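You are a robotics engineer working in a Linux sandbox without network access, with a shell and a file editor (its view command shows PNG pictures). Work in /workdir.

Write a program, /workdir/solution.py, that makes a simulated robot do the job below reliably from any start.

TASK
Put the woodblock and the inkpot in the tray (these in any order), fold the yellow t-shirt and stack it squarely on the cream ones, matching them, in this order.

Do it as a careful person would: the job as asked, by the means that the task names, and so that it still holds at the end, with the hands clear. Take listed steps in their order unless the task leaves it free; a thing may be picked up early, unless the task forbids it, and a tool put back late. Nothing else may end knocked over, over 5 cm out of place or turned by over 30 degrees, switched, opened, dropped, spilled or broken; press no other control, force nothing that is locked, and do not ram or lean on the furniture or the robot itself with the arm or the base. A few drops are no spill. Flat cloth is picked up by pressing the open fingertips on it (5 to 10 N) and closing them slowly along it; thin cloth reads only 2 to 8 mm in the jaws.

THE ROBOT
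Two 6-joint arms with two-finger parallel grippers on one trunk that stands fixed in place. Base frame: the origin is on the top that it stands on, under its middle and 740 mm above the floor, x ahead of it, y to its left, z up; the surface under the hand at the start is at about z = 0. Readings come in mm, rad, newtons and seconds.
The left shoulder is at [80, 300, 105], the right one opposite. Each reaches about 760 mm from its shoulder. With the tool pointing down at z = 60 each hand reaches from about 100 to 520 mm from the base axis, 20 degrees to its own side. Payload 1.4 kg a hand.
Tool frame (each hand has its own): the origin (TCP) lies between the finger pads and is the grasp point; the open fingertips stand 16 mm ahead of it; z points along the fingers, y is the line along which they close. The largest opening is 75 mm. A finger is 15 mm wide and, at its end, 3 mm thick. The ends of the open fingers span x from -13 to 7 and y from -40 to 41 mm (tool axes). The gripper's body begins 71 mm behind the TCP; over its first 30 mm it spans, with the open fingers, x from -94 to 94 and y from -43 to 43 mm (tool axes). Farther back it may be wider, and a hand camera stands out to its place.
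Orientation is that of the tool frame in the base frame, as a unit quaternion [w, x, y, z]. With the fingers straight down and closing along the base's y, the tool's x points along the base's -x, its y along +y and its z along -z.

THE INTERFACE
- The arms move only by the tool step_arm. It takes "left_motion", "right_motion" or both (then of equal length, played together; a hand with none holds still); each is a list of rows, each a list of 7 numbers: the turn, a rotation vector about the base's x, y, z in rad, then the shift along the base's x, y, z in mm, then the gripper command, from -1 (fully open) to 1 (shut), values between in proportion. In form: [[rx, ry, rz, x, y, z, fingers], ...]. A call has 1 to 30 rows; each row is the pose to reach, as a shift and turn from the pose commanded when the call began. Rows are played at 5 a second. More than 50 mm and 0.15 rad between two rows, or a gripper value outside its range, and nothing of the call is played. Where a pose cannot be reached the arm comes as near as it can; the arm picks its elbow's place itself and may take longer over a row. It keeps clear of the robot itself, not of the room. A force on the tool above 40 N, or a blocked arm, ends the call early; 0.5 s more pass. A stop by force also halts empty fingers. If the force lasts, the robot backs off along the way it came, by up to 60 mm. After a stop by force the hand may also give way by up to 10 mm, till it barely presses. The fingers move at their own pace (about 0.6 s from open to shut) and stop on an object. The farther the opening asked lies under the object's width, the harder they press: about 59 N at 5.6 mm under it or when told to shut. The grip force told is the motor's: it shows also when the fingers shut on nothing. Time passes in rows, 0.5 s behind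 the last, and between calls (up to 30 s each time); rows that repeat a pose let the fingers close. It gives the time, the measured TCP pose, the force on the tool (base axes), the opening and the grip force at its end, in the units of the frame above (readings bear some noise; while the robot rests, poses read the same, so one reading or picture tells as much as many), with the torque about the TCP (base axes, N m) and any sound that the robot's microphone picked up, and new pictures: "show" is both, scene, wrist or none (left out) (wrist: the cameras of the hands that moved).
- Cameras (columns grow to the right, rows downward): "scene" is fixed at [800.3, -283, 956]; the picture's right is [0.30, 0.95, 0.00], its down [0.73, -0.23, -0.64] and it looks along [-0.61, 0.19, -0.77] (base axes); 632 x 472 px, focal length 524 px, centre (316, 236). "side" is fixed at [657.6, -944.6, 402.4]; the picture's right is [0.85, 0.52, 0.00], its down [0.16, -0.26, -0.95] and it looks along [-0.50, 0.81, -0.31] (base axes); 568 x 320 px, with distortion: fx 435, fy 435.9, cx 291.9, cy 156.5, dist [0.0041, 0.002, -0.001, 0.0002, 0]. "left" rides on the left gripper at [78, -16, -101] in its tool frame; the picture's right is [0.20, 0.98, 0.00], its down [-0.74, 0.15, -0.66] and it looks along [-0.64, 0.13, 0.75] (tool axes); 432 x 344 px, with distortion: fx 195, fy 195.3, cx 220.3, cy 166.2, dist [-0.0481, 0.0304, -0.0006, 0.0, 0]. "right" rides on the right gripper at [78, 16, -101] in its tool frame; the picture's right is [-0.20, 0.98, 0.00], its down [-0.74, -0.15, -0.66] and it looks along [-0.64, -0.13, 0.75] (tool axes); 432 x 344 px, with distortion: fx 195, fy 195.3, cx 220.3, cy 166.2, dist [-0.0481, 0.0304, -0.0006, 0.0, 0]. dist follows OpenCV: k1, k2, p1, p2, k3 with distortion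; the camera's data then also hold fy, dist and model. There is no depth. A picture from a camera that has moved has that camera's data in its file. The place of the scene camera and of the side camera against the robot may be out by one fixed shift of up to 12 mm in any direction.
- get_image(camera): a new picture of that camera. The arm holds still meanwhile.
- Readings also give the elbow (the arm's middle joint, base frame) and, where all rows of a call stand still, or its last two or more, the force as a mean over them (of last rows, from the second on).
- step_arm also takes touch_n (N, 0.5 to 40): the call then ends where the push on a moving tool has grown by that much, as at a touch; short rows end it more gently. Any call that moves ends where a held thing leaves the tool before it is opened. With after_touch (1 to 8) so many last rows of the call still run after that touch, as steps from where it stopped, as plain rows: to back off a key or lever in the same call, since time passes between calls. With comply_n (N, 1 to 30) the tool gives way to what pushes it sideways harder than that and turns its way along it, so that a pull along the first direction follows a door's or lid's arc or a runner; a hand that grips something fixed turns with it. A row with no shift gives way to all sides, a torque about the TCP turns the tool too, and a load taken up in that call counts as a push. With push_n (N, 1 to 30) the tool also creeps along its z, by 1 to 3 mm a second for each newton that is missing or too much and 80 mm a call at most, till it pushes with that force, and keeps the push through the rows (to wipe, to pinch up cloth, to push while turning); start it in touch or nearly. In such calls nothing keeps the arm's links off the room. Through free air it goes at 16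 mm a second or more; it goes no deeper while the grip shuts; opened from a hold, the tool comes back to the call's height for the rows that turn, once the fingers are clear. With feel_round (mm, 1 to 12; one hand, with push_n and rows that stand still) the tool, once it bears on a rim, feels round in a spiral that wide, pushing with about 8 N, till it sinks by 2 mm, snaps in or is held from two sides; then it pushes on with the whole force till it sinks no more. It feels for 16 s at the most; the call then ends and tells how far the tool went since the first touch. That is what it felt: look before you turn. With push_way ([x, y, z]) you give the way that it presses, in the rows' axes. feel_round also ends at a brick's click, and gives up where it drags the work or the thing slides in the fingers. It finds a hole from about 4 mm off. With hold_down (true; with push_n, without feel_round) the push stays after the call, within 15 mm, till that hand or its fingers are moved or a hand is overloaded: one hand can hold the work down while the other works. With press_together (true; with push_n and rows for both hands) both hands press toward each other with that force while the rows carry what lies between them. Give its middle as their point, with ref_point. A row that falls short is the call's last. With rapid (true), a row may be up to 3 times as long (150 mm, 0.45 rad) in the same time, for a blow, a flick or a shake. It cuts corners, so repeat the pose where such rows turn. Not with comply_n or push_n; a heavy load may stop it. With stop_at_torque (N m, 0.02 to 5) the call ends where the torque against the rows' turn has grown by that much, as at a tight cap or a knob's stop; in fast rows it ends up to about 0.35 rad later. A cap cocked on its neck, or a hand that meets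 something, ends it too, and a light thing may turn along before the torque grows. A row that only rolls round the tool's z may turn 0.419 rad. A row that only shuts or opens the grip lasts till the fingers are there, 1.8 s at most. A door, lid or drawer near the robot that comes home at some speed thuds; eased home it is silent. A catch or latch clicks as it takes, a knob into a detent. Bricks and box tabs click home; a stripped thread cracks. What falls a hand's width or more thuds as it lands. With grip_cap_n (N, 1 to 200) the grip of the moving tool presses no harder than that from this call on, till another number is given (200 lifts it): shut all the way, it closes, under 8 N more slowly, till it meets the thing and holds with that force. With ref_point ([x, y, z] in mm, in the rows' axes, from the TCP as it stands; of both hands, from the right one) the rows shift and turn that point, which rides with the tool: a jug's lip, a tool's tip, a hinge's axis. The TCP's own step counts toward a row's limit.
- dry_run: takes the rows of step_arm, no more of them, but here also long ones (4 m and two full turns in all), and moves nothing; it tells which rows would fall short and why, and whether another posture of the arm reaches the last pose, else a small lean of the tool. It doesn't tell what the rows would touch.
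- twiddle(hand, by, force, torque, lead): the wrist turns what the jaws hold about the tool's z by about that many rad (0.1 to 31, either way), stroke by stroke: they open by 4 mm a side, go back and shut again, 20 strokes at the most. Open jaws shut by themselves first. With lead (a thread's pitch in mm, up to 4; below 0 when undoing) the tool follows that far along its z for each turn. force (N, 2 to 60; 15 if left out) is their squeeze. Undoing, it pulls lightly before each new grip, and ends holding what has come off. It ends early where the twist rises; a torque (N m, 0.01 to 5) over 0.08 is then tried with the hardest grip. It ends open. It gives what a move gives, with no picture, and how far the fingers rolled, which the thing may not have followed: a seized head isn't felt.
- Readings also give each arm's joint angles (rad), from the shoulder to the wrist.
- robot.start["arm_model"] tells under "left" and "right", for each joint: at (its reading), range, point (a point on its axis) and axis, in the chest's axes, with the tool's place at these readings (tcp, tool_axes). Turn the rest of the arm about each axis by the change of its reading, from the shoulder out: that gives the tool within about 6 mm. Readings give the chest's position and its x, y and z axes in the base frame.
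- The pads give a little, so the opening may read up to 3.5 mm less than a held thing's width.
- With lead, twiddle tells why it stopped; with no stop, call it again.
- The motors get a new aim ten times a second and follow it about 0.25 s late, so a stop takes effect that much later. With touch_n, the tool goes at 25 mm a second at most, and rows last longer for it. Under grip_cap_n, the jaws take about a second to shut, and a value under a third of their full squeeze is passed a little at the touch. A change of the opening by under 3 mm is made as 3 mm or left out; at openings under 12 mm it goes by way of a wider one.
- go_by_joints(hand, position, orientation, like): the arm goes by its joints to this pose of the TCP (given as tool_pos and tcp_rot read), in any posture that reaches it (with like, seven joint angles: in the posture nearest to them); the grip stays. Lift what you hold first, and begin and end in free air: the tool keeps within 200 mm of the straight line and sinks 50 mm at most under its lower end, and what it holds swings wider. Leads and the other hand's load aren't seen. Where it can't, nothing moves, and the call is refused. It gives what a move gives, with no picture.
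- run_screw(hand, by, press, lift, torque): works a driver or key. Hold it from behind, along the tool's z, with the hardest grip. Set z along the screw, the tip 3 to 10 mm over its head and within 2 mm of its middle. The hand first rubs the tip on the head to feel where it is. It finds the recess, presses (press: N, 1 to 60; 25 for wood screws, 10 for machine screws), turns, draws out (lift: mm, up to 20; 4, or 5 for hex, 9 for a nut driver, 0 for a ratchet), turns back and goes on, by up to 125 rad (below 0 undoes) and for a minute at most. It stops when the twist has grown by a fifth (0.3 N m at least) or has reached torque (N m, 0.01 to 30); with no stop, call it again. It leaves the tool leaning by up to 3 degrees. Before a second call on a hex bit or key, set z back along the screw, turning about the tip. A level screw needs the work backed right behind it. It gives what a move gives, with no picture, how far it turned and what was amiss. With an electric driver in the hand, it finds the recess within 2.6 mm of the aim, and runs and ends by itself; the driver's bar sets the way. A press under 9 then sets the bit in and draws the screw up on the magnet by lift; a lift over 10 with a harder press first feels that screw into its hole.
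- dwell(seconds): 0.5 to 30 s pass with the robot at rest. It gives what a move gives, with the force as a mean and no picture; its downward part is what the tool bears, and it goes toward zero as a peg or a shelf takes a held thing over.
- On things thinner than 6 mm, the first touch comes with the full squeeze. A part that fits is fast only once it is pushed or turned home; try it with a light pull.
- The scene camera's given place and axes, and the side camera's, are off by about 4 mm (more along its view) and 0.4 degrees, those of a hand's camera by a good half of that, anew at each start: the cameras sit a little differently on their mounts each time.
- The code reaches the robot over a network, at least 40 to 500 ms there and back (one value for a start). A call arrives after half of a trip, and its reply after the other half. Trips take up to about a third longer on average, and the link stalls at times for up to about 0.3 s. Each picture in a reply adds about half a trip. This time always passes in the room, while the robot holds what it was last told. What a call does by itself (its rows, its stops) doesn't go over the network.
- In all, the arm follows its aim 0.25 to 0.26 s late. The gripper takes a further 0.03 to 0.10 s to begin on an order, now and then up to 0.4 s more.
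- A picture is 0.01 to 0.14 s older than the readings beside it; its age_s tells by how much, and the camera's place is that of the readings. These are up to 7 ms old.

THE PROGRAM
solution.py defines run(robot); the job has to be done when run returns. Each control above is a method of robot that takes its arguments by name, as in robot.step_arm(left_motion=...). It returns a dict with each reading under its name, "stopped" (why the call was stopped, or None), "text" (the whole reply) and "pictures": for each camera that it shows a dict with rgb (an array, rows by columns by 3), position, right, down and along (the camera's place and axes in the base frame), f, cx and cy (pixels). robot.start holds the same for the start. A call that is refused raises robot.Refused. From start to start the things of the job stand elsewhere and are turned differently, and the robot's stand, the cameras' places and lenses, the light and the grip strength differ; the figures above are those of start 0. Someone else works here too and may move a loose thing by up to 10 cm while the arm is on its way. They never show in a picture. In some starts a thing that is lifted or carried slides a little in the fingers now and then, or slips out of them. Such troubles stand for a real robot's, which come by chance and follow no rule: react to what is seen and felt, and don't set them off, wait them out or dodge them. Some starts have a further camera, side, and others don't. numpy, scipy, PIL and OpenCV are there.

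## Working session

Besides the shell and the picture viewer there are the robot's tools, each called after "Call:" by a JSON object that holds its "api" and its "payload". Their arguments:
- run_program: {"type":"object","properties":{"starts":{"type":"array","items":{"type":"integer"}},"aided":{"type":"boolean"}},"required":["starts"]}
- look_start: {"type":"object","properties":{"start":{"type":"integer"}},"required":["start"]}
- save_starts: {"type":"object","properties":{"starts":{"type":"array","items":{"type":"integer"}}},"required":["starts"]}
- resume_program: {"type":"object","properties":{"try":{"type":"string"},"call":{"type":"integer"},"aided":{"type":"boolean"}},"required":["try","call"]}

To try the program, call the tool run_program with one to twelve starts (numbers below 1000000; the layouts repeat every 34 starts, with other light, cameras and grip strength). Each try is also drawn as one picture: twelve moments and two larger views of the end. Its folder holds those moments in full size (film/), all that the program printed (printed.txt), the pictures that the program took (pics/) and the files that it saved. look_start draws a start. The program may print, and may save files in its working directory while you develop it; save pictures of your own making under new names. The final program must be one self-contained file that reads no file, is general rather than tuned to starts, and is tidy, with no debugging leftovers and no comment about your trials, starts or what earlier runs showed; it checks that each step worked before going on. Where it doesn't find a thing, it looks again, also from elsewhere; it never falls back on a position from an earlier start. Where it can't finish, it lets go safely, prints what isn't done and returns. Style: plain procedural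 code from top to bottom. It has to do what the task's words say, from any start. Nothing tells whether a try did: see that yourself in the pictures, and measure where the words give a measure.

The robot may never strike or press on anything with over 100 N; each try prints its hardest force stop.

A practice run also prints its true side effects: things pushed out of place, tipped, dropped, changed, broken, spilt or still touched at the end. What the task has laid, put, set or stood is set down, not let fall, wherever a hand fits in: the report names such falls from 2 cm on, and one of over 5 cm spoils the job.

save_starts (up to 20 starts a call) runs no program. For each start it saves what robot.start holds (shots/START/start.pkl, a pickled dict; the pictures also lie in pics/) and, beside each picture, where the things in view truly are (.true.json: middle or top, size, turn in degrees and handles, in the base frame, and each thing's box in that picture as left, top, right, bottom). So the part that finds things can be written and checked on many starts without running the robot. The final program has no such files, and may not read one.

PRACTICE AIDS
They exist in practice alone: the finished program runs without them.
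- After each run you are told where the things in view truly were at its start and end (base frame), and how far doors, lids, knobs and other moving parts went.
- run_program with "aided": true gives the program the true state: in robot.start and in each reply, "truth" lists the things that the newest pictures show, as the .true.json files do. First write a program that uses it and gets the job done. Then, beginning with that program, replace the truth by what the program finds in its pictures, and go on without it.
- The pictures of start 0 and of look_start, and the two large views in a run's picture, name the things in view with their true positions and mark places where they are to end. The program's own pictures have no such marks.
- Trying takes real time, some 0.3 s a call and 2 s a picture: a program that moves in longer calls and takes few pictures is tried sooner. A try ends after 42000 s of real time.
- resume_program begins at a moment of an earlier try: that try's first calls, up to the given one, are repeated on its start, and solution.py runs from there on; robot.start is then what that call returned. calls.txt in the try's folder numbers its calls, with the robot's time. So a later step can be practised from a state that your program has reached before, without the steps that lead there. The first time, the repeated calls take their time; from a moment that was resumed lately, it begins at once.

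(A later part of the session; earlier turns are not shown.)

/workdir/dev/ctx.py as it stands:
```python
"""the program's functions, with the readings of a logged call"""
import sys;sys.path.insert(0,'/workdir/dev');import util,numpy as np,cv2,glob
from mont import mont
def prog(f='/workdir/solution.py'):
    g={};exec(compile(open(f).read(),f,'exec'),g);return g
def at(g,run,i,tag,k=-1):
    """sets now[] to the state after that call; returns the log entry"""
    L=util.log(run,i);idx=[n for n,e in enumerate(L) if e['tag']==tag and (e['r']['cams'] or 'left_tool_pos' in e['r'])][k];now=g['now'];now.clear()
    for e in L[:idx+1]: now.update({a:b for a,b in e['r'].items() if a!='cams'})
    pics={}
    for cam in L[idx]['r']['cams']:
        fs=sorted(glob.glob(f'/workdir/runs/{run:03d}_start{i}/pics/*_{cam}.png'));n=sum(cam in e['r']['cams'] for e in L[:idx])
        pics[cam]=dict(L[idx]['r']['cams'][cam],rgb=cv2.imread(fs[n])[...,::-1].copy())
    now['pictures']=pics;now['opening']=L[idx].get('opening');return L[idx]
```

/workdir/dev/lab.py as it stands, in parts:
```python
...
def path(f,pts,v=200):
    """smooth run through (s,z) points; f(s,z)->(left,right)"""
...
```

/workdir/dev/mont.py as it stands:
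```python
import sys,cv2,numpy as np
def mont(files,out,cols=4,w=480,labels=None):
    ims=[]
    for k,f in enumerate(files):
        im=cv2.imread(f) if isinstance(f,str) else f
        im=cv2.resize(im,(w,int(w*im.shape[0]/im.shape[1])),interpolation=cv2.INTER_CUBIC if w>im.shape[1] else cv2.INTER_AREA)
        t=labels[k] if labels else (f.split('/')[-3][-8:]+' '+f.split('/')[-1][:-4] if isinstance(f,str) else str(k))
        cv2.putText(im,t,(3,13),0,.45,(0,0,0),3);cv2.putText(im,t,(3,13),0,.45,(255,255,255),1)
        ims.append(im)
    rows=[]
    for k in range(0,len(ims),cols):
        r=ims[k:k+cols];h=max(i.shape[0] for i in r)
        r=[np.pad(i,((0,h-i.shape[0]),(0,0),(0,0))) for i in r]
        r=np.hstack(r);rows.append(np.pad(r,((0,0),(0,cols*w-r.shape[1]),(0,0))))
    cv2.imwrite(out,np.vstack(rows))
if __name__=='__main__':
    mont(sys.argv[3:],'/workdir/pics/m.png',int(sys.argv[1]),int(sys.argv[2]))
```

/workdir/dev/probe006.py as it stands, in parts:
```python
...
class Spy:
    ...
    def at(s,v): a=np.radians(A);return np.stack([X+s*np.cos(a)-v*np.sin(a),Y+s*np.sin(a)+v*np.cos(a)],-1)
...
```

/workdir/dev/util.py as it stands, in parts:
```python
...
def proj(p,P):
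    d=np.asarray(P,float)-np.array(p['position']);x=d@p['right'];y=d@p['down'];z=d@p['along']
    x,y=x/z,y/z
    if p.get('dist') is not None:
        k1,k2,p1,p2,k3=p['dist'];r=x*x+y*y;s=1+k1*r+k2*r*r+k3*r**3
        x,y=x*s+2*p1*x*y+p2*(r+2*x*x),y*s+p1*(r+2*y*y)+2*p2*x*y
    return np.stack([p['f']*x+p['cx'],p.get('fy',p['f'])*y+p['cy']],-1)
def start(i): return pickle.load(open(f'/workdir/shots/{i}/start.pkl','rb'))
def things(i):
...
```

View /workdir/pics/m.png

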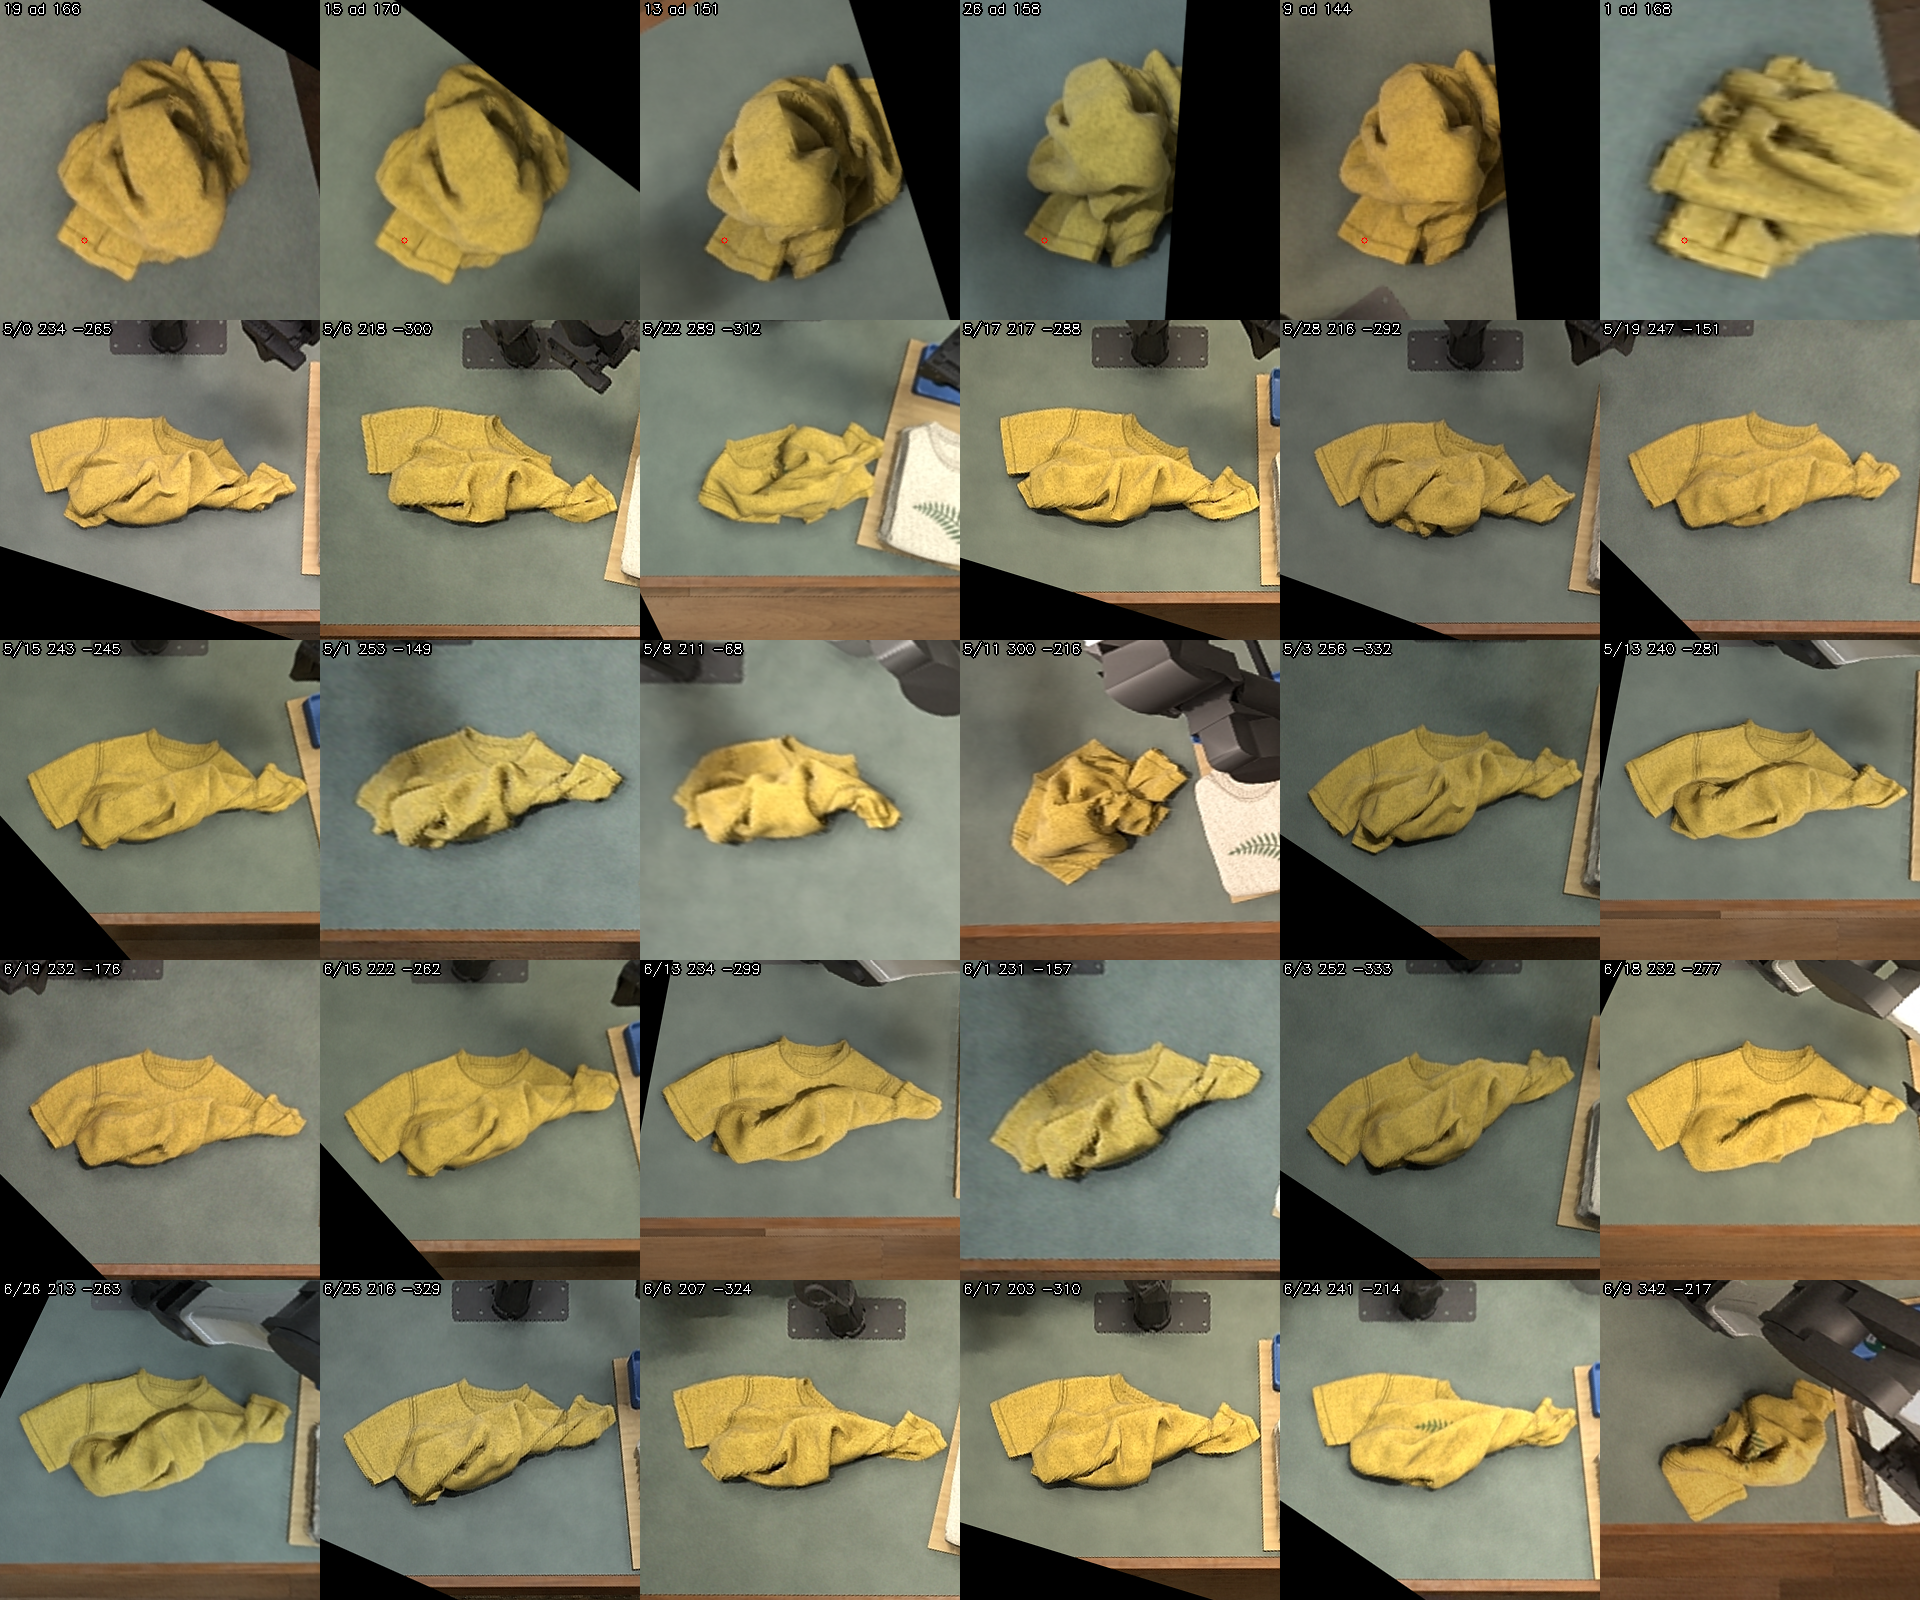

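```bash
cd /workdir/dev; cat > /tmp/v1.py <<'E'
import sys;sys.path.insert(0,'/workdir/dev')
from ctx import *
np.set_printoptions(precision=0,suppress=True,linewidth=200)
g=prog('/workdir/dev/probe006.py')
for run,S in((5,(0,6,22,17,28,19,15,1,8,11,3,13)),(6,(19,15,13,1,3,18,26,25,6,17,24,9))):
  for i in S:
    L=util.log(run,i);y=util.things(i)['yellow t-shirt'];oc=np.array(y['own_corners']);ad=g['heading_of'](oc[2]-oc[3])-g['heading_of']([144,-145]);heap=np.array([*y['centre'][:2],ad])
    e=at(g,run,i,'cuff_pinch',-1);a=g['tip_of']('right');at0=np.array(g['attitude_of']('right'));w=g['now']['right_grip_width']
    tg=[x['tag'] for x in L if x['tag'].startswith('drag') and x['tag']!='drag_let'][-1];e=at(g,run,i,tg,-1);b=g['tip_of']('right');y2=g['attitude_of']('right')[0]
    ws=[(x['r']['left_grip_width'],x['r']['right_grip_width']) for x in L if x['tag']=='shoulder_pinch']
    e=at(g,run,i,'look2',0);yy=util.yel(e);hm=np.array(yy['own_corners'])[:2]-yy['neck']
    print(run,i,'heap',heap,'pinch',g['in_frame'](heap,a),at0,w,'drag %d dir %d'%(np.linalg.norm(b-a),g['heading_of'](b-a)-ad),'turn %d'%(y2-at0[0]),'hem',hm[0],hm[1],ws)
E
python3 /tmp/v1.py
```

```text
5 0 heap [ 266. -548.  153.] pinch [ 74. -78.] [-56.   0.  -1.] 4.0 drag 356 dir -77 turn -5 hem [ 134. -214.    0.] [ 83. -84.   6.] []
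5 6 heap [ 183. -599.  143.] pinch [ 73. -75.] [-66.   1.  -1.] 8.5 drag 375 dir -77 turn -4 hem [  91. -222.    3.] [  46. -113.   12.] []
5 22 heap [ 189. -551.  151.] pinch [ 72. -75.] [-59. -10.  -1.] 4.4 drag 354 dir -88 turn -8 hem [112.  84.  -1.] [ 65. 106.  -1.] []
5 17 heap [ 195. -592.  148.] pinch [ 73. -74.] [-62.   0.  -1.] 4.3 drag 378 dir -80 turn -6 hem [  86. -237.    9.] [ 47. -98.  14.] []
5 28 heap [ 242. -522.  166.] pinch [ 75. -76.] [-43. -10.  -1.] 2.8 drag 333 dir -100 turn -22 hem [ 133. -150.    0.] [102. -30.   8.] []
5 19 heap [ 312. -372.  166.] pinch [ 73. -76.] [-43.  -0.  -0.] 4.5 drag 328 dir -88 turn -4 hem [ 153. -171.    0.] [  95. -102.   14.] []
5 15 heap [ 324. -491.  170.] pinch [ 75. -74.] [-40.   1.  -1.] 6.8 drag 352 dir -89 turn -17 hem [ 169. -174.    0.] [ 99. -85.   5.] []
5 1 heap [ 354. -316.  169.] pinch [ 74. -77.] [-41.  -1.   0.] 6.6 drag 265 dir -84 turn -6 hem [ 186. -145.    0.] [106. -79.   2.] []
5 8 heap [ 277. -207.  155.] pinch [ 72. -76.] [124.  -1.   0.] 4.3 drag 171 dir -92 turn -170 hem [ 148. -145.    0.] [ 83. -83.   6.] []
5 11 heap [ 277. -409.  166.] pinch [ 76. -76.] [-44. -11.  -1.] 6.6 drag 329 dir -94 turn -6 hem [122.  79.   0.] [92. 50. -1.] []
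5 3 heap [ 362. -516.  155.] pinch [ 72. -76.] [-55.   1.   0.] 8.3 drag 273 dir -63 turn -13 hem [ 185. -173.    5.] [ 94. -56.   0.] []
5 13 heap [ 320. -493.  152.] pinch [ 75. -75.] [-58.   0.  -1.] 4.1 drag 312 dir -67 turn -2 hem [ 164. -184.    0.] [106. -85.   0.] []
6 19 heap [ 312. -372.  166.] pinch [ 81. -76.] [-45.  -0.   1.] 3.8 drag 322 dir -88 turn -2 hem [ 163. -168.    0.] [102. -87.   7.] [(2.9, 2.2)]
6 15 heap [ 324. -491.  170.] pinch [ 80. -75.] [-40.  -0.   0.] 3.8 drag 340 dir -79 turn -8 hem [ 196. -146.    0.] [117. -68.   0.] [(2.7, 1.9)]
6 13 heap [ 320. -493.  152.] pinch [ 79. -77.] [-58.  -0.   1.] 3.6 drag 308 dir -67 turn -1 hem [ 176. -172.    0.] [102. -74.  10.] [(2.9, 2.4)]
6 1 heap [ 354. -316.  169.] pinch [ 75. -77.] [-41.  -0.   0.] 3.6 drag 270 dir -70 turn 1 hem [ 208. -115.    0.] [135. -58.  13.] [(3.0, 2.3)]
6 3 heap [ 362. -516.  155.] pinch [ 80. -75.] [-55.   0.  -0.] 4.3 drag 280 dir -51 turn -6 hem [ 176. -103.    0.] [ 85. -51.   6.] []
6 18 heap [ 323. -510.  170.] pinch [ 81. -78.] [-40.  -0.   1.] 5.7 drag 351 dir -90 turn -18 hem [ 180. -158.    0.] [106. -85.   6.] [(3.0, 2.2)]
6 26 heap [ 285. -526.  158.] pinch [ 80. -75.] [-51.   0.   0.] 3.8 drag 349 dir -71 turn 0 hem [ 187. -148.    0.] [102. -77.   2.] [(4.0, 2.2)]
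6 25 heap [ 300. -613.  161.] pinch [ 81. -73.] [-49.   0.  -1.] 4.1 drag 377 dir -72 turn -11 hem [ 195. -141.    0.] [101. -65.   7.] [(2.3, 3.0)]
6 6 heap [ 183. -599.  143.] pinch [ 76. -74.] [-67.   0.  -0.] 4.1 drag 353 dir -68 turn 3 hem [ 100. -219.    4.] [  52. -106.    6.] []
6 17 heap [ 195. -592.  148.] pinch [ 80. -75.] [-62.   0.  -0.] 4.3 drag 354 dir -72 turn 0 hem [ 136. -198.    5.] [ 60. -73.  12.] [(4.6, 3.0)]
6 24 heap [ 197. -521.  156.] pinch [ 83. -76.] [-53. -20.   0.] 7.2 drag 388 dir -82 turn 5 hem [  88. -196.    6.] [ 19. -83.  10.] []
6 9 heap [ 160. -522.  144.] pinch [ 81. -76.] [-71. -25.  -1.] 4.2 drag 363 dir -73 turn 20 hem [24. 31. -1.] [ 5. 24. 13.] []
```

```bash
cd /workdir/dev
cat > /tmp/v1.py <<'E'
import sys;sys.path.insert(0,'/workdir/dev')
from ctx import *
np.set_printoptions(precision=0,suppress=True,linewidth=200)
g=prog('/workdir/dev/probe006.py')
for i in range(34):
    T=util.things(i);y=T['yellow t-shirt'];oc=np.array(y['own_corners']);ad=g['heading_of'](oc[2]-oc[3])-g['heading_of']([144,-145]);heap=np.array([*y['centre'][:2],ad]);C=g['placed'](heap,82,-80)
    p=util.start(i)['pictures']['scene'];u=util.proj(p,[*g['placed'](heap,78,-98),0]);b=T['cream1'];pile=np.array([*b['centre'][:2],b['yaw']%180-90]);b0=T['cream0'];bd=T['stock board'];tr=T['tray']
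    print(i,'cuff r %d rad %d'%(np.linalg.norm(C-[60,-300]),g['radial']('right',C)),'px',u,p['rgb'].shape[1::-1],'pile',pile,'low',g['in_frame'](pile,b0['centre']),round(b0['yaw']-b['yaw']),'board',g['in_frame'](pile,bd['centre']),round(g['wrap'](2*(bd['yaw']-b['yaw']))/2),'tray',g['in_frame'](pile,tr['centre']),round(g['wrap'](2*(tr['yaw']-b['yaw']))/2))
print(T['cream1'],T['tray'],T['inkpot'],T['woodblock'])
# colours
np.set_printoptions(precision=2)
def col(p,P):
    u=np.round(util.proj(p,P)).astype(int);H,W=p['rgb'].shape[:2];ok=(u[:,0]>=0)&(u[:,0]<W)&(u[:,1]>=0)&(u[:,1]<H);c=np.log(p['rgb'][u[ok,1],u[ok,0]]+4.);return np.median(np.c_[c[:,0]-c[:,1],c[:,1]-c[:,2],c[:,1]],0)
R={}
for i in (19,15,13,1,3,18,26,25,6,17,24,9):
    T=util.things(i)
    for tag,cam,names in(('look0','scene',('inkpot','woodblock','tray','cream1','stock board')),('inkpot_hover','left',('inkpot',)),('woodblock_hover','left',('woodblock',)),('inkpot_carry','left',('tray',))):
        at(g,6,i,tag,0);p=g['now']['pictures'][cam];s=util.start(i)['pictures'][cam]
        G=np.stack(np.meshgrid(np.arange(100,470,10),np.arange(-420,600,10),0),-1).reshape(-1,3);G=G[(G-s['position'])@s['along']>(0 if cam=='scene' else 100)];t=col(s,G)
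        R.setdefault(cam+' table',[]).append(t)
        for n in names:
            x=T[n];a=np.radians(x['yaw']);k=np.array([(q*x['size'][0],w*x['size'][1]) for q in(-.3,0,.3) for w in(-.3,.3)])
            if n=='stock board': k=np.array([(0,1e-3)]);x=dict(x,centre=(np.array(T['tray']['centre'])*.69+np.array(T['cream1']['centre'])*.31)*[1,1,0])
            P=np.c_[x['centre'][:2]+k@np.array([[np.cos(a),np.sin(a)],[-np.sin(a),np.cos(a)]]),np.full(len(k),x['centre'][2]+x['size'][2]/2*(n!='tray'))]
            R.setdefault(cam+' '+n,[]).append(col(p,P)-t)
for k,v in R.items(): v=np.array(v);print(k,v.min(0),np.median(v,0),v.max(0))
E
python3 /tmp/v1.py
```

```text
0 cuff r 218 rad -39 px [164. 351.] (632, 472) pile [359.  42.  -2.] low [-7.  1.] -1 board [-63.  -1.] 0 tray [-193.   -1.] 0
1 cuff r 242 rad 18 px [250. 192.] (632, 472) pile [431. 231. -18.] low [-6. -1.] -1 board [-64.  -2.] -1 tray [-194.    0.] -1
2 cuff r 186 rad -62 px [186. 318.] (632, 472) pile [401.  40.   0.] low [-7. -1.] -1 board [-63.  -2.] 0 tray [-193.   -1.] 0
3 cuff r 282 rad -22 px [224. 358.] (632, 472) pile [430. -12.  -9.] low [-8.  5.] -1 board [-63.  -2.] -1 tray [-193.   -0.] -1
4 cuff r 290 rad -52 px [177. 357.] (632, 472) pile [412.  34.  -2.] low [-7.  1.] -1 board [-63.  -1.] -1 tray [-193.    0.] -1
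5 cuff r 189 rad -20 px [202. 312.] (632, 472) pile [415.  97.   1.] low [-9. -2.] -1 board [-64.  -2.] 0 tray [-194.   -2.] 0
6 cuff r 213 rad -60 px [188. 218.] (632, 472) pile [362. -27. -12.] low [-8.  3.] -1 board [-64.  -1.] 0 tray [-194.   -0.] 0
7 cuff r 152 rad -58 px [155. 322.] (632, 472) pile [394.  28.  -1.] low [-7. -0.] -1 board [-63.  -1.] -1 tray [-193.   -0.] -1
8 cuff r 267 rad 48 px [278. 197.] (632, 472) pile [453. 308.   0.] low [-7. -1.] -1 board [-64.  -1.] 0 tray [-193.   -1.] 0
9 cuff r 135 rad -53 px [361. 378.] (632, 472) pile [339.  78.   7.] low [-10.  -6.] -1 board [-64.  -2.] 0 tray [-194.   -1.] 0
10 cuff r 285 rad 42 px [271. 201.] (632, 472) pile [421. 364.   8.] low [-10.  -7.] -1 board [-64.  -1.] 0 tray [-193.   -1.] 0
11 cuff r 156 rad -4 px [304. 199.] (632, 472) pile [409. 147.  13.] low [-10.  -6.] -1 board [-63.  -2.] 0 tray [-193.   -2.] 0
12 cuff r 169 rad -50 px [196. 297.] (632, 472) pile [366.  27.   2.] low [-9. -2.] -1 board [-64.  -1.] -1 tray [-194.    1.] -1
13 cuff r 240 rad -20 px [403. 365.] (632, 472) pile [382.  62.  -1.] low [-8. -0.] -1 board [-64.  -2.] 0 tray [-194.   -1.] 0
14 cuff r 160 rad -55 px [167. 332.] (632, 472) pile [368.  34. -12.] low [-7.  3.] -2 board [-63.  -1.] -1 tray [-193.    1.] -1
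15 cuff r 219 rad -26 px [251. 362.] (632, 472) pile [388.  93.  14.] low [-10.  -6.] -2 board [-64.  -1.] -1 tray [-194.    1.] -1
16 cuff r 287 rad -65 px [149. 268.] (632, 472) pile [370. -19.  -5.] low [-7.  2.] -1 board [-63.  -2.] -1 tray [-194.    0.] -1
17 cuff r 210 rad -58 px [164. 334.] (632, 472) pile [353.  -2.   2.] low [-9. -2.] -2 board [-63.  -1.] -1 tray [-193.    1.] -1
18 cuff r 228 rad -30 px [402. 368.] (632, 472) pile [373.  79.   9.] low [-10.  -7.] -2 board [-63.  -1.] -1 tray [-193.    0.] -1
19 cuff r 192 rad 7 px [247. 332.] (632, 472) pile [410. 190.  -5.] low [-7.  3.] -1 board [-63.  -2.] 0 tray [-193.   -1.] 0
20 cuff r 270 rad -64 px [390. 388.] (632, 472) pile [364. -21.  -2.] low [-7.  1.] -1 board [-64.  -1.] 0 tray [-194.   -1.] 0
21 cuff r 178 rad -79 px [316. 381.] (632, 472) pile [342.   5.   7.] low [-10.  -7.] -1 board [-64.  -2.] -1 tray [-193.   -0.] -1
22 cuff r 170 rad -56 px [261. 345.] (632, 472) pile [389. -15. -15.] low [-7.  1.] -1 board [-64.  -2.] 0 tray [-193.   -1.] 0
23 cuff r 156 rad -8 px [344. 362.] (632, 472) pile [433. 110.  -8.] low [-8.  5.] -2 board [-63.  -2.] -1 tray [-194.    1.] -1
24 cuff r 148 rad -50 px [197. 345.] (632, 472) pile [404. 100.   7.] low [-10.  -5.] -2 board [-64.  -0.] -1 tray [-193.    2.] -1
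25 cuff r 282 rad -48 px [174. 350.] (632, 472) pile [398.   7.   6.] low [-10.  -5.] -2 board [-63.  -1.] -1 tray [-194.    0.] -1
26 cuff r 215 rad -34 px [409. 384.] (632, 472) pile [387.  58.  -4.] low [-7.  3.] -1 board [-63.  -1.] 0 tray [-193.   -0.] 0
27 cuff r 227 rad -65 px [203. 261.] (632, 472) pile [371.  -3.  -2.] low [-7.  1.] -1 board [-63.  -1.] -1 tray [-193.    0.] -1
28 cuff r 174 rad -45 px [212. 321.] (632, 472) pile [378.   4.  -8.] low [-8.  6.] -2 board [-64.  -1.] -1 tray [-194.    1.] -1
29 cuff r 227 rad 25 px [153. 243.] (632, 472) pile [463. 376.   3.] low [-10.  -3.] -1 board [-63.  -2.] -1 tray [-193.    0.] -1
30 cuff r 212 rad -60 px [341. 377.] (632, 472) pile [370.  -3.  -8.] low [-8.  5.] -2 board [-63.  -2.] -1 tray [-193.    0.] -1
31 cuff r 188 rad -35 px [380. 385.] (632, 472) pile [356.  91.  21.] low [-7. -2.] -1 board [-64.  -2.] -1 tray [-194.   -0.] -1
32 cuff r 226 rad -65 px [173. 324.] (632, 472) pile [407.  36.  -2.] low [-7.  1.] -1 board [-64.  -1.] -1 tray [-193.    0.] -1
33 cuff r 209 rad -41 px [206. 335.] (632, 472) pile [402.  20.  -3.] low [-8.  2.] -2 board [-64.  -1.] -1 tray [-194.    1.] -1
{'name': 'folded cream t-shirt', 'centre': [402.0, 20.0, 37.0], 'size': [189.0, 229.0, 21.0], 'yaw': 87.0, 'tilt': 0, 'foot_top_z': [27.0, 48.0], 'box': [377, 270, 501, 350]} {'name': 'tray', 'centre': [208.0, 31.0, 17.0], 'size': [180.0, 85.0, 22.0], 'yaw': 86.0, 'tilt': 0, 'foot_top_z': [6.0, 28.0], 'box': [352, 243, 425, 283]} {'name': 'inkpot', 'centre': [378.0, 198.0, 20.0], 'size': [42.0, 42.0, 40.0], 'yaw': -79.0, 'tilt': 0, 'foot_top_z': [0.0, 40.0], 'box': [477, 267, 498, 291]} {'name': 'woodblock', 'centre': [479.0, 221.0, 10.0], 'size': [48.0, 36.0, 20.0], 'yaw': -113.0, 'tilt': 0, 'foot_top_z': [0.0, 20.0], 'box':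 [514, 296, 544, 314]}
scene table [-0.13  0.04  4.65] [-0.03  0.12  4.91] [0.04 0.19 5.1 ]
scene inkpot [-0.48  0.02 -0.22] [-0.27  0.14  0.03] [-0.01  0.28  0.14]
scene woodblock [ 0.    0.02 -0.09] [0.1  0.19 0.33] [0.21 0.25 0.49]
scene tray [-0.42 -0.59 -0.28] [-0.28 -0.49 -0.04] [-0.21 -0.45  0.02]
scene cream1 [-0.01 -0.1   0.46] [ 0.07 -0.01  0.55] [0.1  0.01 0.67]
scene stock board [0.13 0.12 0.24] [0.19 0.21 0.37] [0.23 0.24 0.41]
left table [-0.08  0.07  4.75] [-0.03  0.13  4.95] [0.01 0.21 5.18]
left inkpot [-0.63  0.05 -0.82] [-0.54  0.26 -0.5 ] [-0.03  0.29 -0.2 ]
left woodblock [ 0.18  0.21 -0.19] [ 0.23  0.27 -0.04] [0.28 0.32 0.23]
left tray [-0.32 -0.55 -0.69] [-0.28 -0.49 -0.51] [-0.23 -0.44 -0.35]
```

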